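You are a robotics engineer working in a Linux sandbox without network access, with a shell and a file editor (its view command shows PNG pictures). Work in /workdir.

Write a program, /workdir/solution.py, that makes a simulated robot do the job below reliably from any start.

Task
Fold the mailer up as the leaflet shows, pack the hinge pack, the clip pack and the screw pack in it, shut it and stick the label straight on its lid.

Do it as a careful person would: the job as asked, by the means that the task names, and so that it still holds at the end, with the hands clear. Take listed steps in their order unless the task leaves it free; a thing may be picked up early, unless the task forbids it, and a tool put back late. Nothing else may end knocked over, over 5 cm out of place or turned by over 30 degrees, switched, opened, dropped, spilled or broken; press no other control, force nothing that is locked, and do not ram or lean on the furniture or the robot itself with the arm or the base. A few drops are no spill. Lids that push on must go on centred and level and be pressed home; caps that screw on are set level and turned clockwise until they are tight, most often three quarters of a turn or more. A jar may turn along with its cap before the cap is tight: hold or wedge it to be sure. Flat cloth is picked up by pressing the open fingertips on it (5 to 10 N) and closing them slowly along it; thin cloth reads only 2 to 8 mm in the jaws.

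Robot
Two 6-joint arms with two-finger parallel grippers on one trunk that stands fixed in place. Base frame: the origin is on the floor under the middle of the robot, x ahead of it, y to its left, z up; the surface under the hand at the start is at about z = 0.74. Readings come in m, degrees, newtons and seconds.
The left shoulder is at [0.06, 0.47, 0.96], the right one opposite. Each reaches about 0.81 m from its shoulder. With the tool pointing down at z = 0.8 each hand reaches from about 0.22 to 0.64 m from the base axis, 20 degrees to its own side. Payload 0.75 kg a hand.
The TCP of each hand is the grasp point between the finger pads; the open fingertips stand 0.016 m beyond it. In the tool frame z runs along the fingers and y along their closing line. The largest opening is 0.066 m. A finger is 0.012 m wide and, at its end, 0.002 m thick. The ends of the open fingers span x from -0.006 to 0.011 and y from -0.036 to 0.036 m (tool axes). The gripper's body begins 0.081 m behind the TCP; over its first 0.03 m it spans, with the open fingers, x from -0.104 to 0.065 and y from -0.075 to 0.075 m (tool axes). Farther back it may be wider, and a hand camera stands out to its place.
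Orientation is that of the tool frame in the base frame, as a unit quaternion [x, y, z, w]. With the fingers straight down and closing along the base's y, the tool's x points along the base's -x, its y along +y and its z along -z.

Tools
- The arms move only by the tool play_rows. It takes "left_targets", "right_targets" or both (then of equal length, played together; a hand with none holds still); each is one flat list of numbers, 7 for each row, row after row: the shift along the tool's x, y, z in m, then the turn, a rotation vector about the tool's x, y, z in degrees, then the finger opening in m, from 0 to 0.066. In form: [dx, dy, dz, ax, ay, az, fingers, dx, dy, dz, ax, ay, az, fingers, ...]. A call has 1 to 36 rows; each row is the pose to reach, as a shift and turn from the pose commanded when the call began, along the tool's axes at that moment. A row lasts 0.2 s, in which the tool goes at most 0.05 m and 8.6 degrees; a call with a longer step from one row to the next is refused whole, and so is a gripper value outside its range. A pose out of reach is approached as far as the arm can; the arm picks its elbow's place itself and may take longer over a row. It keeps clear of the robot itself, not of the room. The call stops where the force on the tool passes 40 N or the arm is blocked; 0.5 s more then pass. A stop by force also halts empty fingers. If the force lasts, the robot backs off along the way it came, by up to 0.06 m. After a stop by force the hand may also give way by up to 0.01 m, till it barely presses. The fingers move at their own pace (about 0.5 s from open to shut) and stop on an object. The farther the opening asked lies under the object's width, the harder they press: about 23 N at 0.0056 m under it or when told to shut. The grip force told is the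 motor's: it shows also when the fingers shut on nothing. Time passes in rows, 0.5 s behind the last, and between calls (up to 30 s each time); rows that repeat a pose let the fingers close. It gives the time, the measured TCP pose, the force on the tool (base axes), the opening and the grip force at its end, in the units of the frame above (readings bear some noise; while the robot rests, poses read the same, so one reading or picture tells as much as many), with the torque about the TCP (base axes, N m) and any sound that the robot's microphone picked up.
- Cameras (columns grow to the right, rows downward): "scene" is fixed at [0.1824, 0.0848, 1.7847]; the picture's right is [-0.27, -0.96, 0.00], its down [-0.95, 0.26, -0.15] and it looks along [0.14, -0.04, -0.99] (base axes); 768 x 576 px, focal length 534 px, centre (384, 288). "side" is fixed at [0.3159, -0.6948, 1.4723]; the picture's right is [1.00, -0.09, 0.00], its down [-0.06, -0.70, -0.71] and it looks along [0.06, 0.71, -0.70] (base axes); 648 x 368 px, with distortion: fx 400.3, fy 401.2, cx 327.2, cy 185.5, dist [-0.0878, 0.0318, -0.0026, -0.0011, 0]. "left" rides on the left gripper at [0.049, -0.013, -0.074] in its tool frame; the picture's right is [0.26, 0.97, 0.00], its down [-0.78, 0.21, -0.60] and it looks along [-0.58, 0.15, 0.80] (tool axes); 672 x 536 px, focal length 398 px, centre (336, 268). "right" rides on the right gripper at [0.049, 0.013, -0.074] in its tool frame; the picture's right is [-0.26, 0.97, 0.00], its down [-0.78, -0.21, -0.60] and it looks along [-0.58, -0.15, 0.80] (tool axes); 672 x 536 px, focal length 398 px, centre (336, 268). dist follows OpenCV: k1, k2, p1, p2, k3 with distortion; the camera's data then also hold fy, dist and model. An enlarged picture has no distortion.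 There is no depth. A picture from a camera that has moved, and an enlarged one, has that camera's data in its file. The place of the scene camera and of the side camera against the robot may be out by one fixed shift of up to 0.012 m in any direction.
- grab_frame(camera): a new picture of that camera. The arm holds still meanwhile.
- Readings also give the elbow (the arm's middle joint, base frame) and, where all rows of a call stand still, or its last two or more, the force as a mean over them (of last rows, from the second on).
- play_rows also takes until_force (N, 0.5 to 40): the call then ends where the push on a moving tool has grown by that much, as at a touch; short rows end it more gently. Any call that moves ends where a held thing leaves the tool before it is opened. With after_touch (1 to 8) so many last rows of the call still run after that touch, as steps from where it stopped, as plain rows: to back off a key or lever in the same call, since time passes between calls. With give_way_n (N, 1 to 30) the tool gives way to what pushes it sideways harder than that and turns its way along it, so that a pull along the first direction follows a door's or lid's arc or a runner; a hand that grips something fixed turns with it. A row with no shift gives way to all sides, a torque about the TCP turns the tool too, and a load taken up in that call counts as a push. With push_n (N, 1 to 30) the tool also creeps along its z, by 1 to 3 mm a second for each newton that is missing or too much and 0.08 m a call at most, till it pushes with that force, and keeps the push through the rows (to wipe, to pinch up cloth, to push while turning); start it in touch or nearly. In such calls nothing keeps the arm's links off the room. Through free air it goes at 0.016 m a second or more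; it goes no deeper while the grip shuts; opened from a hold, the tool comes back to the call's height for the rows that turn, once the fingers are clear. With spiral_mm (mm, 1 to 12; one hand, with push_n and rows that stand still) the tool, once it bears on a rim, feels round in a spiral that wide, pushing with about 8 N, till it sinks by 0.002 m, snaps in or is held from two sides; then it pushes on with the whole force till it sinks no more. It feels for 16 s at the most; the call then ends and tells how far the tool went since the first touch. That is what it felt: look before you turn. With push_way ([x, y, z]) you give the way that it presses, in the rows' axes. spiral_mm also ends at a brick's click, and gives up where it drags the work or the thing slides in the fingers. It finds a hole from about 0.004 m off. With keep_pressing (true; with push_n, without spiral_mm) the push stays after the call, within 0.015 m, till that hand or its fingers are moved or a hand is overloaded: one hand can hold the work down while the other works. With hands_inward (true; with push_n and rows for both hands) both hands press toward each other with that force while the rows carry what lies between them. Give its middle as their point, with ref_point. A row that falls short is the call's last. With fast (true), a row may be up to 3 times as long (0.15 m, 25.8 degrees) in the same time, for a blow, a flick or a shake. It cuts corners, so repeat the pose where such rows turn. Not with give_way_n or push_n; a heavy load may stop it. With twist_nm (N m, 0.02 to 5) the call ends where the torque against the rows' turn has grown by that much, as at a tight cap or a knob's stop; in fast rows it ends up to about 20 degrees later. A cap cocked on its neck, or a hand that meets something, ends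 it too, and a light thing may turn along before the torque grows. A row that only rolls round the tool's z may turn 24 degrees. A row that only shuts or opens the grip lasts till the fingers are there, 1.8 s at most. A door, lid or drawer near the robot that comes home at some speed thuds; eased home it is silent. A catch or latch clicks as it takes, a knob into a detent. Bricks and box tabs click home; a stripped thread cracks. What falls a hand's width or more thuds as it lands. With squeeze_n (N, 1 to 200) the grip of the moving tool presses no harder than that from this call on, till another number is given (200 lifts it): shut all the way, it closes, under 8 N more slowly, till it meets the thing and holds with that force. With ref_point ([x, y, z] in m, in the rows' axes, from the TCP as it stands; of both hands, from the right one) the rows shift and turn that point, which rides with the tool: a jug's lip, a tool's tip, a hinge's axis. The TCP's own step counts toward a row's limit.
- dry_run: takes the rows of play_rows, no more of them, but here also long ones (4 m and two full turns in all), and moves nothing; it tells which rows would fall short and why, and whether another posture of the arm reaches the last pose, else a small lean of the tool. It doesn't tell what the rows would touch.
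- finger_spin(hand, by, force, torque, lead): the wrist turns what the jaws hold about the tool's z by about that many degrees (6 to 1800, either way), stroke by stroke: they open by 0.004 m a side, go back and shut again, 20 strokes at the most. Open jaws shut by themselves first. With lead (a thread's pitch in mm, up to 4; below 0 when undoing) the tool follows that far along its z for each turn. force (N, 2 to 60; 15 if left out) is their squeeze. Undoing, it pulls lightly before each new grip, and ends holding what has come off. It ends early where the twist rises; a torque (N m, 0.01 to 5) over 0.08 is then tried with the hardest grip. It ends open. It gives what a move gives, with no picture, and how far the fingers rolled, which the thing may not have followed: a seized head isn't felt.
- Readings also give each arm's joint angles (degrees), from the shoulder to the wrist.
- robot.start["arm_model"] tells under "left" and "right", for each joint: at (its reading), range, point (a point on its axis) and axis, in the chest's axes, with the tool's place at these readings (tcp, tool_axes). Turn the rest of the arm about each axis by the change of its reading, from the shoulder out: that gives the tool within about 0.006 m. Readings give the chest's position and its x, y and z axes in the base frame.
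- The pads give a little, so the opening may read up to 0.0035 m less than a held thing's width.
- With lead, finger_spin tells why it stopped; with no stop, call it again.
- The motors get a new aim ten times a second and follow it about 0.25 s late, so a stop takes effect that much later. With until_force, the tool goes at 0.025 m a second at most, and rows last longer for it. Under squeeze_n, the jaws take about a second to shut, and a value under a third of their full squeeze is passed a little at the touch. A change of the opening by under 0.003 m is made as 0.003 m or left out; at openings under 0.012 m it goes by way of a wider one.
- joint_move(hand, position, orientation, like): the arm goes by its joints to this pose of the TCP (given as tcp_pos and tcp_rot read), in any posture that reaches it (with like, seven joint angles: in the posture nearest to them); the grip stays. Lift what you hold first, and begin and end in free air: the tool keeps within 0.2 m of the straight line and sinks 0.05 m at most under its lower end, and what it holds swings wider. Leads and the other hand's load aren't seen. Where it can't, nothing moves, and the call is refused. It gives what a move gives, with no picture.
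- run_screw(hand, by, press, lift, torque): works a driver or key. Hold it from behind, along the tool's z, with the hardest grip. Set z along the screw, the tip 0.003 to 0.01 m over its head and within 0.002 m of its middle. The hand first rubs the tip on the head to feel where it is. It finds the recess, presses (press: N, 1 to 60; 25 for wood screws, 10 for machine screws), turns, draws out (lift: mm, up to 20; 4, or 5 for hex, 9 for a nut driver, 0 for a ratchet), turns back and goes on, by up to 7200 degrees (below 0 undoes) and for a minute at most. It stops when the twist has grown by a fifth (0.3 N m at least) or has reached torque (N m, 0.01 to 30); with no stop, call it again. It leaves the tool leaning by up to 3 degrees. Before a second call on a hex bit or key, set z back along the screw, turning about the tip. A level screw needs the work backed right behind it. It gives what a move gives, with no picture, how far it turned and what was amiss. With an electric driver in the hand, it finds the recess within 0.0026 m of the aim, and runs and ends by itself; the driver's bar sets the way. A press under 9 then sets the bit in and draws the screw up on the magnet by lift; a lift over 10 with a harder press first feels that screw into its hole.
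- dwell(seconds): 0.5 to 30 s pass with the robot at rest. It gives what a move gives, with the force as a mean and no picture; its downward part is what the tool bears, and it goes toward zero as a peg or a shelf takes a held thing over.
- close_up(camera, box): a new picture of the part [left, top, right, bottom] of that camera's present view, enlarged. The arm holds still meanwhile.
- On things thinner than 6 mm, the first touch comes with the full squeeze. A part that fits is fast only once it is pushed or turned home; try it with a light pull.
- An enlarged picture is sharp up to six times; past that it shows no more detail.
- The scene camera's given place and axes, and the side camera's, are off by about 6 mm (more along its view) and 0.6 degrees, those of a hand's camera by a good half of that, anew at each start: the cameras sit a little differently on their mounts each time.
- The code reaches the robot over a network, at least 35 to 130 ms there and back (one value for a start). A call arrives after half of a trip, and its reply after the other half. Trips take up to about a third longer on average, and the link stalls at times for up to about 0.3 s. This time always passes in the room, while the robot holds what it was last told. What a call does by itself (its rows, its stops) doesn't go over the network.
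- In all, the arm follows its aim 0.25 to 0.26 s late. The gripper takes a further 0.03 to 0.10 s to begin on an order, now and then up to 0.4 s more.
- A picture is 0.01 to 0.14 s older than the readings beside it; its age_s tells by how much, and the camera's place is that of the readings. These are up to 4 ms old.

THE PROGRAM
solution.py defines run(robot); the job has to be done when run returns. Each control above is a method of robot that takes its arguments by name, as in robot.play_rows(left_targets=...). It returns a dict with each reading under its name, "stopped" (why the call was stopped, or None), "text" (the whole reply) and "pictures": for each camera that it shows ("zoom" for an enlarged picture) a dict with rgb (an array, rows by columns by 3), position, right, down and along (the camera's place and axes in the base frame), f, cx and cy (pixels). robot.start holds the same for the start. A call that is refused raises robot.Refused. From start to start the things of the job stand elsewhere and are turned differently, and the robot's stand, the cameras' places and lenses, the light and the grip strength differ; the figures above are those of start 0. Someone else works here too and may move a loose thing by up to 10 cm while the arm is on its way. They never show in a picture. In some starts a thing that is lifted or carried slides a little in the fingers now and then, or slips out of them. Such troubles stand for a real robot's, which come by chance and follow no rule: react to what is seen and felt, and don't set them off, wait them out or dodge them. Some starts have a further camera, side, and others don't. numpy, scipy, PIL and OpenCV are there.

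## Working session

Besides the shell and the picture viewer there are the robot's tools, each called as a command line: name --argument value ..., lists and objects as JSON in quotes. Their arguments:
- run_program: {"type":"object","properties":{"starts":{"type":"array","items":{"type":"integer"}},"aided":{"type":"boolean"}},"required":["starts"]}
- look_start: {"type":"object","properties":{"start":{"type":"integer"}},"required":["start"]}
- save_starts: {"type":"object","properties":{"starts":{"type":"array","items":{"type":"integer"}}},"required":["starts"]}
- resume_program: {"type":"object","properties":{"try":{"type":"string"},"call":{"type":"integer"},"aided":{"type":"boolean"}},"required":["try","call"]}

Start 0 reads:
t: 0.0
left_tcp_pos: [0.3895, 0.2864, 1.004]
left_tcp_rot: [0.001, 1.0, 0.004, -0.009]
left_wrist_force: [-0.5, 0.0, 0.4]
left_wrist_torque: [-0.03, 0.03, 0.02]
left_opening: 0.066
left_gripper_force: 0.1
left_joint angles: [29.1, 5.0, 0.0, 94.6, 0.0, 81.6, 29.0]
left_elbow: [0.134, 0.4292, 1.2539]
right_tcp_pos: [0.3466, -0.0576, 1.0146]
right_tcp_rot: [-0.004, 1.0, -0.01, -0.007]
right_wrist_force: [-0.4, -0.9, -0.5]
right_wrist_torque: [0.0, -0.01, -0.02]
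right_opening: 0.066
right_gripper_force: 0.1
right_joint angles: [55.2, 31.7, 0.0, 52.4, 0.0, 97.2, 54.7]
right_elbow: [0.1788, -0.2989, 1.1839]
chest position: [0.0, 0.0002, 0.9601]
chest axes: [[1.0, 0.0004, 0.0], [-0.0004, 1.0, 0.0], [0.0, 0.0, 1.0]]
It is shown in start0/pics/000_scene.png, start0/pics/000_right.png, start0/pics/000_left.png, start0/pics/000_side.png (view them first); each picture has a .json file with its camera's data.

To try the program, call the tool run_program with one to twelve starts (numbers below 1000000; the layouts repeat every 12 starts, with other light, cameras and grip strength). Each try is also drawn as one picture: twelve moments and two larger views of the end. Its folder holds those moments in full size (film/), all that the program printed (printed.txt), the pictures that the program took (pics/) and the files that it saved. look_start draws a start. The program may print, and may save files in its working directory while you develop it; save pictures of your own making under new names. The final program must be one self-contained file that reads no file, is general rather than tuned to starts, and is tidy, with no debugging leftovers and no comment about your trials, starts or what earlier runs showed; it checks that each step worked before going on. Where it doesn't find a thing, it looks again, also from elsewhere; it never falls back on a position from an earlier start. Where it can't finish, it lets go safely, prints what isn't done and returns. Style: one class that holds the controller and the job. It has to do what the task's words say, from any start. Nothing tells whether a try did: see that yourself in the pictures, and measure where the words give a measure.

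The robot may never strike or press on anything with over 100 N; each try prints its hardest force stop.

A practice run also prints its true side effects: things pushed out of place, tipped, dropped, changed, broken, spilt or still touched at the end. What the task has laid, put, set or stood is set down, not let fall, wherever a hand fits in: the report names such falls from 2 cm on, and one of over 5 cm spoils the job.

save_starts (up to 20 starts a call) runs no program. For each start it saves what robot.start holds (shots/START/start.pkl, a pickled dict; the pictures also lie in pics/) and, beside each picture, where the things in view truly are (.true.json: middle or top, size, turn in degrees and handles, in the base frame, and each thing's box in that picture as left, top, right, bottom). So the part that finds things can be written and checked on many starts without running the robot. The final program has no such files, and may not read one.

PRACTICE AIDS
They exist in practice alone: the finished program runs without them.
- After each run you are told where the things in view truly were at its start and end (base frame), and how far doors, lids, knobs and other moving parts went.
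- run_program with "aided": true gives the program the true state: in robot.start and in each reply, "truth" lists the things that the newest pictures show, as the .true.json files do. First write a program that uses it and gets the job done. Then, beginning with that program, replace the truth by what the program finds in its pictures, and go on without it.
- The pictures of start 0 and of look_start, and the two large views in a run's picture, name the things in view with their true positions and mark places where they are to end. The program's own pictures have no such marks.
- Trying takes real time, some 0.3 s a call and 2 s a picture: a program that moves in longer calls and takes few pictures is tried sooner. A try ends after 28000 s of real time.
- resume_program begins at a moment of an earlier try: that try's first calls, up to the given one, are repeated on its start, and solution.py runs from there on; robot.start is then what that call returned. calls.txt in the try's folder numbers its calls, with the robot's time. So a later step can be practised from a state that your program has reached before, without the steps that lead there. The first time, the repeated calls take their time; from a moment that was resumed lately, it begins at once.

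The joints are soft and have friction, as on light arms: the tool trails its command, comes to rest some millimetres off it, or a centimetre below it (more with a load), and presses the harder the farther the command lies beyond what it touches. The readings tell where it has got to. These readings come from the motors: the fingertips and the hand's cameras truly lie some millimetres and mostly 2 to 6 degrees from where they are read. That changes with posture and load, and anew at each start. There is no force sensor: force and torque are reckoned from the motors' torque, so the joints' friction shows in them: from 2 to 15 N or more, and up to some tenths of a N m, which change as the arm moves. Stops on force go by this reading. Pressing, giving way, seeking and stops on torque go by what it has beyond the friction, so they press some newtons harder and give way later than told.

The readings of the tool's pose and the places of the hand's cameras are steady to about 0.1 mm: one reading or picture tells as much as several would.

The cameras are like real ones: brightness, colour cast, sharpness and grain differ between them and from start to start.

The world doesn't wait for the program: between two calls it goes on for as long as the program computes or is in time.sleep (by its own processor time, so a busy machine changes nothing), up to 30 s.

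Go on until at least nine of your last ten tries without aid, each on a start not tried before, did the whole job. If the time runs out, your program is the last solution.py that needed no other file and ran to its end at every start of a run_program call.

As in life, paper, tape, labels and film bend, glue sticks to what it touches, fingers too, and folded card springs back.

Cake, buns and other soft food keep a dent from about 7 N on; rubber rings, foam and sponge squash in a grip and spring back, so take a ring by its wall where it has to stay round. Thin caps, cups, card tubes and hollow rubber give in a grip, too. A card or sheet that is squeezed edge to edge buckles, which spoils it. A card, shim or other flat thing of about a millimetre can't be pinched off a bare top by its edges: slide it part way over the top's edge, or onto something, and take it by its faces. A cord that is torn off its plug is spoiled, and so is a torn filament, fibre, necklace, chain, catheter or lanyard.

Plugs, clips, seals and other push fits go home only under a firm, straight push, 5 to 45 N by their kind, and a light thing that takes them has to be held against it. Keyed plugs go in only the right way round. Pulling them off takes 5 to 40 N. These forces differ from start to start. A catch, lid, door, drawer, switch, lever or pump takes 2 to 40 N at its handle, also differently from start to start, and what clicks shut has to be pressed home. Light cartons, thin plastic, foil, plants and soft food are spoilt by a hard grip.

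```bash
cd /workdir; ls -laR . | head -50; nproc; free -g; python3 -c "import sys; print(sys.version)"; pip list 2>/dev/null
```

```text
.:
total 16
drwxr-xr-x  4 agent agent 4096 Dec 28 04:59 .
drwxr-xr-x 22 root  root  4096 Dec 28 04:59 ..
drwxr-xr-x  2 agent agent 4096 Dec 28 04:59 pics
drwxr-xr-x  3 agent agent 4096 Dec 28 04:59 start0

./pics:
total 8
drwxr-xr-x 2 agent agent 4096 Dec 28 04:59 .
drwxr-xr-x 4 agent agent 4096 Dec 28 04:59 ..

./start0:
total 12
drwxr-xr-x 3 agent agent 4096 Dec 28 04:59 .
drwxr-xr-x 4 agent agent 4096 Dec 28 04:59 ..
drwxr-xr-x 2 agent agent 4096 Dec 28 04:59 pics

./start0/pics:
total 1892
drwxr-xr-x 2 agent agent   4096 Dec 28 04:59 .
drwxr-xr-x 3 agent agent   4096 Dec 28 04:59 ..
-rw-r--r-- 1 agent agent    197 Jan  1  1970 000_left.json
-rw-r--r-- 1 agent agent 442363 Jan  1  1970 000_left.png
-rw-r--r-- 1 agent agent    201 Jan  1  1970 000_right.json
-rw-r--r-- 1 agent agent 444097 Jan  1  1970 000_right.png
-rw-r--r-- 1 agent agent    199 Jan  1  1970 000_scene.json
-rw-r--r-- 1 agent agent 639220 Jan  1  1970 000_scene.png
-rw-r--r-- 1 agent agent    279 Jan  1  1970 000_side.json
-rw-r--r-- 1 agent agent 380410 Jan  1  1970 000_side.png
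2
               total        used        free      shared  buff/cache   available
Mem:               3           0           3           0           0           3
Swap:              0           0           0
3.13.15 (main, Aug  5 2026, 12:25:43) [GCC 15.3.0]
```

View /workdir/start0/pics/000_scene.png

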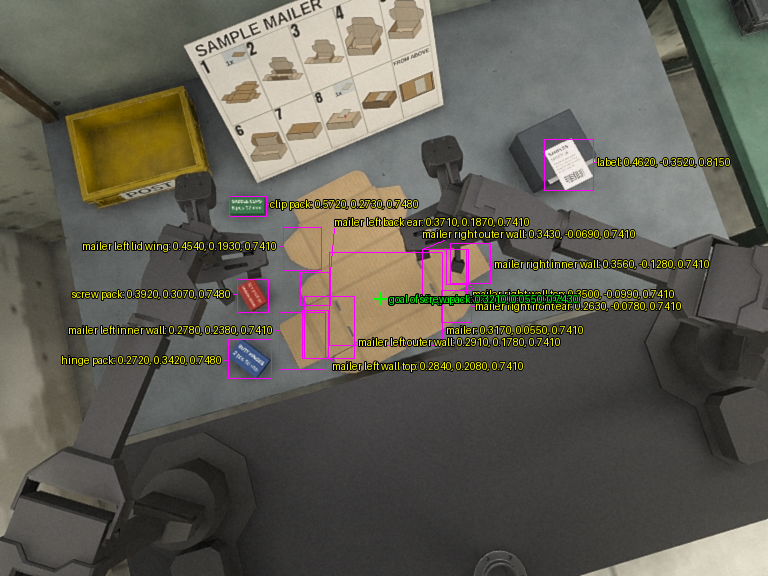

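View /workdir/start0/pics/000_right.png

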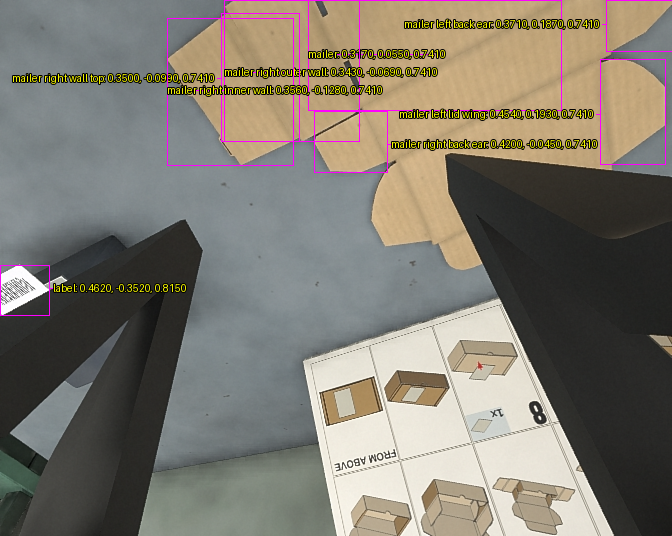

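View /workdir/start0/pics/000_left.png

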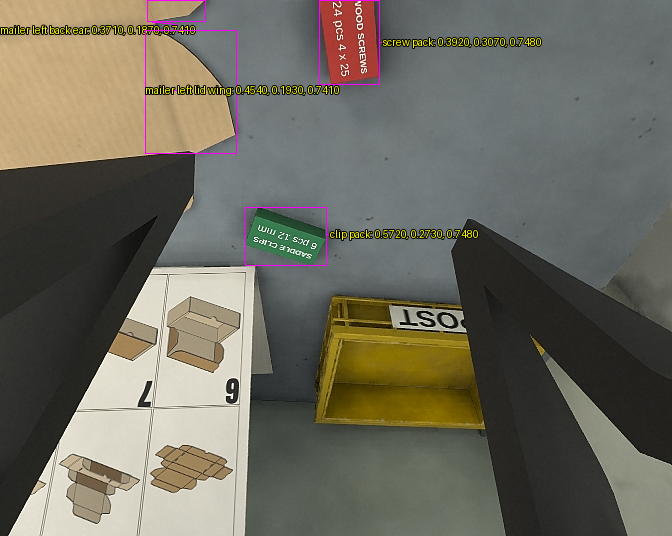

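View /workdir/start0/pics/000_side.png

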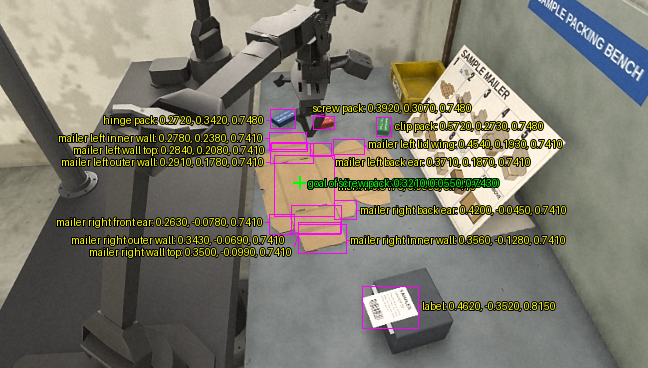

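save_starts --starts '[0,1,2,3,4,5,6,7,8,9,10,11]'

```text
shots/0: start.pkl, pics/000_scene.true.json, pics/000_right.true.json, pics/000_left.true.json, pics/000_side.true.json
shots/1: start.pkl, pics/000_scene.true.json, pics/000_right.true.json, pics/000_left.true.json, pics/000_side.true.json
shots/2: start.pkl, pics/000_scene.true.json, pics/000_right.true.json, pics/000_left.true.json, pics/000_side.true.json
shots/3: start.pkl, pics/000_scene.true.json, pics/000_right.true.json, pics/000_left.true.json, pics/000_side.true.json
shots/4: start.pkl, pics/000_scene.true.json, pics/000_right.true.json, pics/000_left.true.json, pics/000_side.true.json
shots/5: start.pkl, pics/000_scene.true.json, pics/000_right.true.json, pics/000_left.true.json, pics/000_side.true.json
shots/6: start.pkl, pics/000_scene.true.json, pics/000_right.true.json, pics/000_left.true.json, pics/000_side.true.json
shots/7: start.pkl, pics/000_scene.true.json, pics/000_right.true.json, pics/000_left.true.json, pics/000_side.true.json
shots/8: start.pkl, pics/000_scene.true.json, pics/000_right.true.json, pics/000_left.true.json, pics/000_side.true.json
shots/9: start.pkl, pics/000_scene.true.json, pics/000_right.true.json, pics/000_left.true.json, pics/000_side.true.json
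shots/10: start.pkl, pics/000_scene.true.json, pics/000_right.true.json, pics/000_left.true.json, pics/000_side.true.json
shots/11: start.pkl, pics/000_scene.true.json, pics/000_right.true.json, pics/000_left.true.json, pics/000_side.true.json
```

```bash
cd /workdir; cat start0/pics/*.json; python3 -c "
import numpy, scipy, PIL, cv2; print(numpy.__version__, scipy.__version__, PIL.__version__, cv2.__version__)"; python3 -c "import matplotlib" ; python3 -c "import mujoco"; python3 -c "import numba"; which gcc g++
```

```text
{"position": [0.3423, 0.272, 1.0779], "right": [-0.2536, 0.9672, 0.0145], "down": [0.7866, 0.1975, 0.5849], "along": [0.5629, 0.1598, -0.8109], "f": 398.5, "cx": 336.0, "cy": 268.0, "age_s": 0.089}{"position": [0.3013, -0.0424, 1.0892], "right": [0.2492, 0.9682, -0.0211], "down": [0.7854, -0.1893, 0.5894], "along": [0.5667, -0.1634, -0.8076], "f": 398.5, "cx": 336.0, "cy": 268.0, "age_s": 0.095}{"position": [0.1824, 0.0848, 1.7847], "right": [-0.2665, -0.9638, 0.0], "down": [-0.9536, 0.2636, -0.1457], "along": [0.1404, -0.0388, -0.9893], "f": 534.0, "cx": 384.0, "cy": 288.0, "age_s": 0.101}{"position": [0.3159, -0.6948, 1.4723], "right": [0.9959, -0.0901, 0.0], "down": [-0.0635, -0.7017, -0.7096], "along": [0.0639, 0.7067, -0.7046], "f": 400.3, "cx": 327.2, "cy": 185.5, "fy": 401.2, "dist": [-0.0878, 0.0318, -0.0026, -0.0011, 0], "model": "radial", "age_s": 0.095}2.3.5 1.16.1 12.3.0 4.12.0Traceback (most recent call last):
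  File "<string>", line 1, in <module>
    import matplotlib
ModuleNotFoundError: No module named 'matplotlib'
Traceback (most recent call last):
  File "<string>", line 1, in <module>
    import numba
ModuleNotFoundError: No module named 'numba'
which: no gcc in (/usr/local/sbin:/usr/local/bin:/usr/sbin:/usr/bin:/sbin:/bin)
which: no g++ in (/usr/local/sbin:/usr/local/bin:/usr/sbin:/usr/bin:/sbin:/bin)
```

```bash
cd /workdir; ls shots/0 shots/0/pics; cat shots/0/pics/000_scene.true.json; echo; python3 -c "
import pickle
d=pickle.load(open('shots/0/start.pkl','rb'))
for k,v in d.items():
    if k=='pictures':
        for c,p in v.items(): print(c,{kk:(vv if kk!='rgb' else vv.shape) for kk,vv in p.items()})
    else: print(k,':',v)
"
```

```text
shots/0:
pics
start.pkl

shots/0/pics:
000_left.json
000_left.png
000_left.true.json
000_right.json
000_right.png
000_right.true.json
000_scene.json
000_scene.png
000_scene.true.json
000_side.json
000_side.png
000_side.true.json
{"time_s": 0.0, "things": [{"name": "mailer", "centre": [0.317, 0.055, 0.741], "size": [0.196, 0.108, 0.003], "yaw": -78.0, "tilt": 0, "foot_top_z": [0.74, 0.743], "box": [329, 252, 442, 345]}, {"name": "hinge pack", "centre": [0.272, 0.342, 0.748], "size": [0.07, 0.042, 0.017], "yaw": -142.0, "tilt": 0, "foot_top_z": [0.74, 0.757], "box": [228, 339, 271, 378]}, {"name": "mailer inside", "top": [0.321, 0.055, 0.743], "size": [0.152, 0.081], "yaw": -78.0}, {"name": "clip pack", "centre": [0.572, 0.273, 0.748], "size": [0.07, 0.036, 0.017], "yaw": -105.0, "tilt": 0, "foot_top_z": [0.74, 0.757], "box": [229, 196, 266, 216]}, {"name": "screw pack", "centre": [0.392, 0.307, 0.748], "size": [0.055, 0.036, 0.017], "yaw": 17.0, "tilt": 0, "foot_top_z": [0.74, 0.757], "box": [237, 279, 268, 312]}, {"name": "label",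 "centre": [0.462, -0.352, 0.815], "size": [0.06, 0.085, 0.0], "yaw": -79.0, "tilt": 0, "foot_top_z": [0.814, 0.816], "box": [544, 139, 593, 190]}, {"name": "mailer right outer wall", "centre": [0.343, -0.069, 0.741], "moves": "turns", "axis": [-0.98, -0.21, 0.0], "pivot": [0.338, -0.041, 0.741], "now": -0.0, "shut_open": [90.0, 0.0], "box": [422, 249, 466, 298]}, {"name": "mailer right wall top", "centre": [0.35, -0.099, 0.741], "moves": "turns", "axis": [-0.98, -0.21, 0.0], "pivot": [0.349, -0.095, 0.741], "now": 0.0, "shut_open": [90.0, 0.0], "box": [446, 249, 468, 284]}, {"name": "mailer left back ear", "centre": [0.371, 0.187, 0.741], "handles": [[0.363, 0.204, 0.741]], "moves": "turns", "axis": [0.98, 0.21, 0.0], "pivot": [0.378, 0.165, 0.741], "now": 0.0, "shut_open": [90.0, 0.0], "box": [300, 272, 330, 305]}, {"name": "mailer right back ear", "centre": [0.42, -0.045, 0.741], "handles": [[0.42, -0.063, 0.741]], "moves": "turns", "axis": [-0.98, -0.21, 0.0], "pivot": [0.417, -0.021, 0.741], "now": 0.0, "shut_open": [90.0, 0.0]}, {"name": "mailer left lid wing", "centre": [0.454, 0.193, 0.741], "handles": [[0.461, 0.213, 0.741]], "moves": "turns", "axis": [0.98, 0.21, 0.0], "pivot": [0.455, 0.173, 0.741], "now": 0.0, "shut_open": [90.0, 0.0], "box": [283, 227, 321, 270]}, {"name": "mailer right inner wall", "centre": [0.356, -0.128, 0.741], "handles": [[0.36, -0.147, 0.741]], "moves": "turns", "axis": [-0.98, -0.21, 0.0], "pivot": [0.35, -0.102, 0.741], "now": 0.0, "shut_open": [90.0, 0.0], "box": [450, 243, 490, 283]}, {"name": "mailer right front ear", "centre": [0.263, -0.078, 0.741], "handles": [[0.271, -0.095, 0.741]], "moves": "turns", "axis": [-0.98, -0.21, 0.0], "pivot": [0.256, -0.055, 0.741], "now": -0.0, "shut_open": [90.0, 0.0], "box": [441, 290, 471, 322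]}, {"name": "mailer left inner wall", "centre": [0.278, 0.238, 0.741], "handles": [[0.274, 0.257, 0.741]], "moves": "turns", "axis": [0.98, 0.21, 0.0], "pivot": [0.284, 0.211, 0.741], "now": 0.0, "shut_open": [90.0, 0.0], "box": [279, 312, 325, 369]}, {"name": "mailer left wall top", "centre": [0.284, 0.208, 0.741], "moves": "turns", "axis": [0.98, 0.21, 0.0], "pivot": [0.285, 0.205, 0.741], "now": 0.0, "shut_open": [90.0, 0.0], "box": [302, 310, 328, 358]}, {"name": "mailer left outer wall", "centre": [0.291, 0.178, 0.741], "moves": "turns", "axis": [0.98, 0.21, 0.0], "pivot": [0.297, 0.151, 0.741], "now": -0.0, "shut_open": [90.0, 0.0], "box": [304, 296, 354, 358]}]}
stopped : None
text : t: 0.0
left_tcp_pos: [0.3895, 0.2864, 1.004]
left_tcp_rot: [0.001, 1.0, 0.004, -0.009]
left_wrist_force: [-0.5, 0.0, 0.4]
left_wrist_torque: [-0.03, 0.03, 0.02]
left_opening: 0.066
left_gripper_force: 0.1
left_joint angles: [29.1, 5.0, 0.0, 94.6, 0.0, 81.6, 29.0]
left_elbow: [0.134, 0.4292, 1.2539]
right_tcp_pos: [0.3466, -0.0576, 1.0146]
right_tcp_rot: [-0.004, 1.0, -0.01, -0.007]
right_wrist_force: [-0.4, -0.9, -0.5]
right_wrist_torque: [0.0, -0.01, -0.02]
right_opening: 0.066
right_gripper_force: 0.1
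right_joint angles: [55.2, 31.7, 0.0, 52.4, 0.0, 97.2, 54.7]
right_elbow: [0.1788, -0.2989, 1.1839]
chest position: [0.0, 0.0002, 0.9601]
chest axes: [[1.0, 0.0004, 0.0], [-0.0004, 1.0, 0.0], [0.0, 0.0, 1.0]]
t : 0.0
left_tcp_pos : [0.3895, 0.2864, 1.004]
left_tcp_rot : [0.001, 1.0, 0.004, -0.009]
left_wrist_force : [-0.5, 0.0, 0.4]
left_wrist_torque : [-0.03, 0.03, 0.02]
left_opening : 0.066
left_gripper_force : 0.1
left_joint angles : [29.1, 5.0, 0.0, 94.6, 0.0, 81.6, 29.0]
left_elbow : [0.134, 0.4292, 1.2539]
right_tcp_pos : [0.3466, -0.0576, 1.0146]
right_tcp_rot : [-0.004, 1.0, -0.01, -0.007]
right_wrist_force : [-0.4, -0.9, -0.5]
right_wrist_torque : [0.0, -0.01, -0.02]
right_opening : 0.066
right_gripper_force : 0.1
right_joint angles : [55.2, 31.7, 0.0, 52.4, 0.0, 97.2, 54.7]
right_elbow : [0.1788, -0.2989, 1.1839]
chest position : [0.0, 0.0002, 0.9601]
chest axes : [[1.0, 0.0004, 0.0], [-0.0004, 1.0, 0.0], [0.0, 0.0, 1.0]]
scene {'position': array([0.1824, 0.0848, 1.7847]), 'right': array([-0.2665, -0.9638,  0.    ]), 'down': array([-0.9536,  0.2636, -0.1457]), 'along': array([ 0.1404, -0.0388, -0.9893]), 'f': 534.0, 'cx': 384.0, 'cy': 288.0, 'age_s': 0.101, 'rgb': (576, 768, 3)}
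right {'position': array([ 0.3013, -0.0424,  1.0892]), 'right': array([ 0.2492,  0.9682, -0.0211]), 'down': array([ 0.7854, -0.1893,  0.5894]), 'along': array([ 0.5667, -0.1634, -0.8076]), 'f': 398.5, 'cx': 336.0, 'cy': 268.0, 'age_s': 0.095, 'rgb': (536, 672, 3)}
left {'position': array([0.3423, 0.272 , 1.0779]), 'right': array([-0.2536,  0.9672,  0.0145]), 'down': array([0.7866, 0.1975, 0.5849]), 'along': array([ 0.5629,  0.1598, -0.8109]), 'f': 398.5, 'cx': 336.0, 'cy': 268.0, 'age_s': 0.089, 'rgb': (536, 672, 3)}
side {'position': array([ 0.3159, -0.6948,  1.4723]), 'right': array([ 0.9959, -0.0901,  0.    ]), 'down': array([-0.0635, -0.7017, -0.7096]), 'along': array([ 0.0639,  0.7067, -0.7046]), 'f': 400.3, 'cx': 327.2, 'cy': 185.5, 'fy': 401.2, 'dist': array([-0.0878,  0.0318, -0.0026, -0.0011,  0.    ]), 'model': 'radial', 'age_s': 0.095, 'rgb': (368, 648, 3)}
arm_model : {'left': {'at': [29.15, 4.97, 0.0, 94.6, 0.02, 81.58, 29.0], 'range': [[-175.0, 175.0], [-104.0, 70.0], [0.0, 0.0], [2.0, 178.0], [-175.0, 175.0], [-105.0, 126.0], [-175.0, 175.0]], 'point': [[0.06, 0.47, -0.048], [0.06, 0.47, 0.0], [0.06, 0.47, 0.0], [0.1345, 0.4285, 0.2937], [0.3068, 0.3324, 0.2605], [0.3929, 0.2844, 0.2439], [0.391, 0.2854, 0.1391]], 'axis': [[0.0, 0.0, -1.0], [0.487, 0.8734, 0.0], [0.0, 0.0, 0.0], [0.487, 0.8734, 0.0], [-0.8612, 0.4803, 0.1662], [0.487, 0.8734, -0.0004], [0.0177, -0.0094, 0.9998]], 'slides': [False, False, False, False, False, False, False], 'tcp': [0.3894, 0.2862, 0.0441], 'tool_axes': [[-0.9999, 0.0016, 0.0169], [0.0017, 1.0, 0.0094], [-0.0169, 0.0094, -0.9998]]}, 'right': {'at': [55.18, 31.73, 0.0, 52.44, 0.03, 97.18, 54.71], 'range': [[-175.0, 175.0], [-104.0, 70.0], [0.0, 0.0], [2.0, 178.0], [-175.0, 175.0], [-105.0, 126.0], [-175.0, 175.0]], 'point': [[0.06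, -0.47, -0.0481], [0.06, -0.47, 0.0], [0.06, -0.47, 0.0], [0.179, -0.2989, 0.2238], [0.2926, -0.1355, 0.2441], [0.3494, -0.0539, 0.2543], [0.348, -0.0559, 0.1496]], 'axis': [[0.0, 0.0, 1.0], [-0.8209, 0.571, 0.0], [0.0, 0.0, 0.0], [-0.8209, 0.571, 0.0], [0.568, 0.8167, 0.1016], [-0.821, 0.571, 0.0005], [-0.0139, -0.019, -0.9997]], 'slides': [False, False, False, False, False, False, False], 'tcp': [0.3467, -0.0577, 0.0546], 'tool_axes': [[-0.9999, -0.0073, 0.0132], [-0.0075, 0.9998, -0.0189], [-0.0131, -0.019, -0.9997]]}}
```

```bash
cd /workdir; mkdir -p tmp; python3 -c "
import pickle, numpy as np, cv2
ims=[]
for s in range(12):
    d=pickle.load(open(f'shots/{s}/start.pkl','rb'))
    print(s,list(d['pictures']), d['pictures']['scene']['rgb'].shape, d['pictures']['scene']['position'], d['pictures']['scene']['f'], d['left_tcp_pos'], d['right_tcp_pos'], d['chest position'] if 'chest position' in d else None)
    im=d['pictures']['scene']['rgb'][:,:,::-1].copy()
    im=cv2.resize(im,(768,576))
    cv2.putText(im,str(s),(10,40),0,1.2,(0,0,255),2)
    ims.append(im)
for k in range(3):
    a=ims[4*k:4*k+4]
    cv2.imwrite(f'tmp/scenes{k}.png',np.vstack([np.hstack(a[:2]),np.hstack(a[2:])]))
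"
```

```text
0 ['scene', 'right', 'left', 'side'] (576, 768, 3) [0.1824 0.0848 1.7847] 534.0 [0.3895, 0.2864, 1.004] [0.3466, -0.0576, 1.0146] [0.0, 0.0002, 0.9601]
1 ['scene', 'right', 'left', 'side'] (576, 768, 3) [0.1187 0.2185 2.1173] 679.5 [0.3459, 0.2354, 1.0541] [0.3428, -0.0804, 1.0108] [-0.0, -0.0, 0.96]
2 ['scene', 'right', 'left', 'side'] (576, 768, 3) [0.212  0.0496 1.8139] 615.4 [0.3625, 0.277, 1.0271] [0.2795, -0.071, 1.0665] [-0.0001, 0.0001, 0.9599]
3 ['scene', 'right', 'left', 'side'] (576, 768, 3) [0.1912 0.1605 1.7922] 581.0 [0.3961, 0.4045, 0.9833] [0.2842, -0.0477, 1.0733] [0.0002, -0.0, 0.96]
4 ['scene', 'right', 'left', 'side'] (576, 768, 3) [0.0786 0.2103 1.7454] 511.2 [0.3462, 0.234, 0.9984] [0.3486, -0.0434, 1.0086] [-0.0002, 0.0, 0.96]
5 ['scene', 'right', 'left', 'side'] (576, 768, 3) [0.0383 0.1684 1.7866] 601.4 [0.4218, 0.3336, 0.9824] [0.3401, -0.0915, 1.0159] [-0.0001, 0.0001, 0.9603]
6 ['scene', 'right', 'left', 'side'] (576, 768, 3) [ 0.2747 -0.1914  1.832 ] 441.9 [0.3407, 0.3025, 0.9942] [0.2873, -0.0252, 1.062] [-0.0001, -0.0001, 0.96]
7 ['scene', 'right', 'left', 'side'] (576, 768, 3) [ 0.0736 -0.1387  2.1359] 791.3 [0.2624, 0.1229, 1.067] [0.3297, -0.1272, 1.0321] [-0.0, 0.0001, 0.9599]
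8 ['scene', 'right', 'left', 'side'] (576, 768, 3) [0.1115 0.1637 1.7706] 599.0 [0.4076, 0.3237, 0.9774] [0.286, -0.0326, 1.0755] [0.0001, 0.0001, 0.9598]
9 ['scene', 'right', 'left', 'side'] (576, 768, 3) [0.1202 0.0547 1.8325] 536.0 [0.3676, 0.1978, 0.9921] [0.2668, -0.1114, 1.0742] [0.0002, 0.0001, 0.9601]
10 ['scene', 'right', 'left', 'side'] (576, 768, 3) [0.2848 0.0717 1.7947] 584.8 [0.2633, 0.1203, 1.0673] [0.3287, -0.1273, 1.0052] [0.0001, 0.0002, 0.96]
11 ['scene', 'right', 'left', 'side'] (576, 768, 3) [-0.0538  0.1166  2.1284] 791.3 [0.4301, 0.2776, 0.9847] [0.3397, -0.0938, 1.0234] [0.0, -0.0, 0.9601]
```

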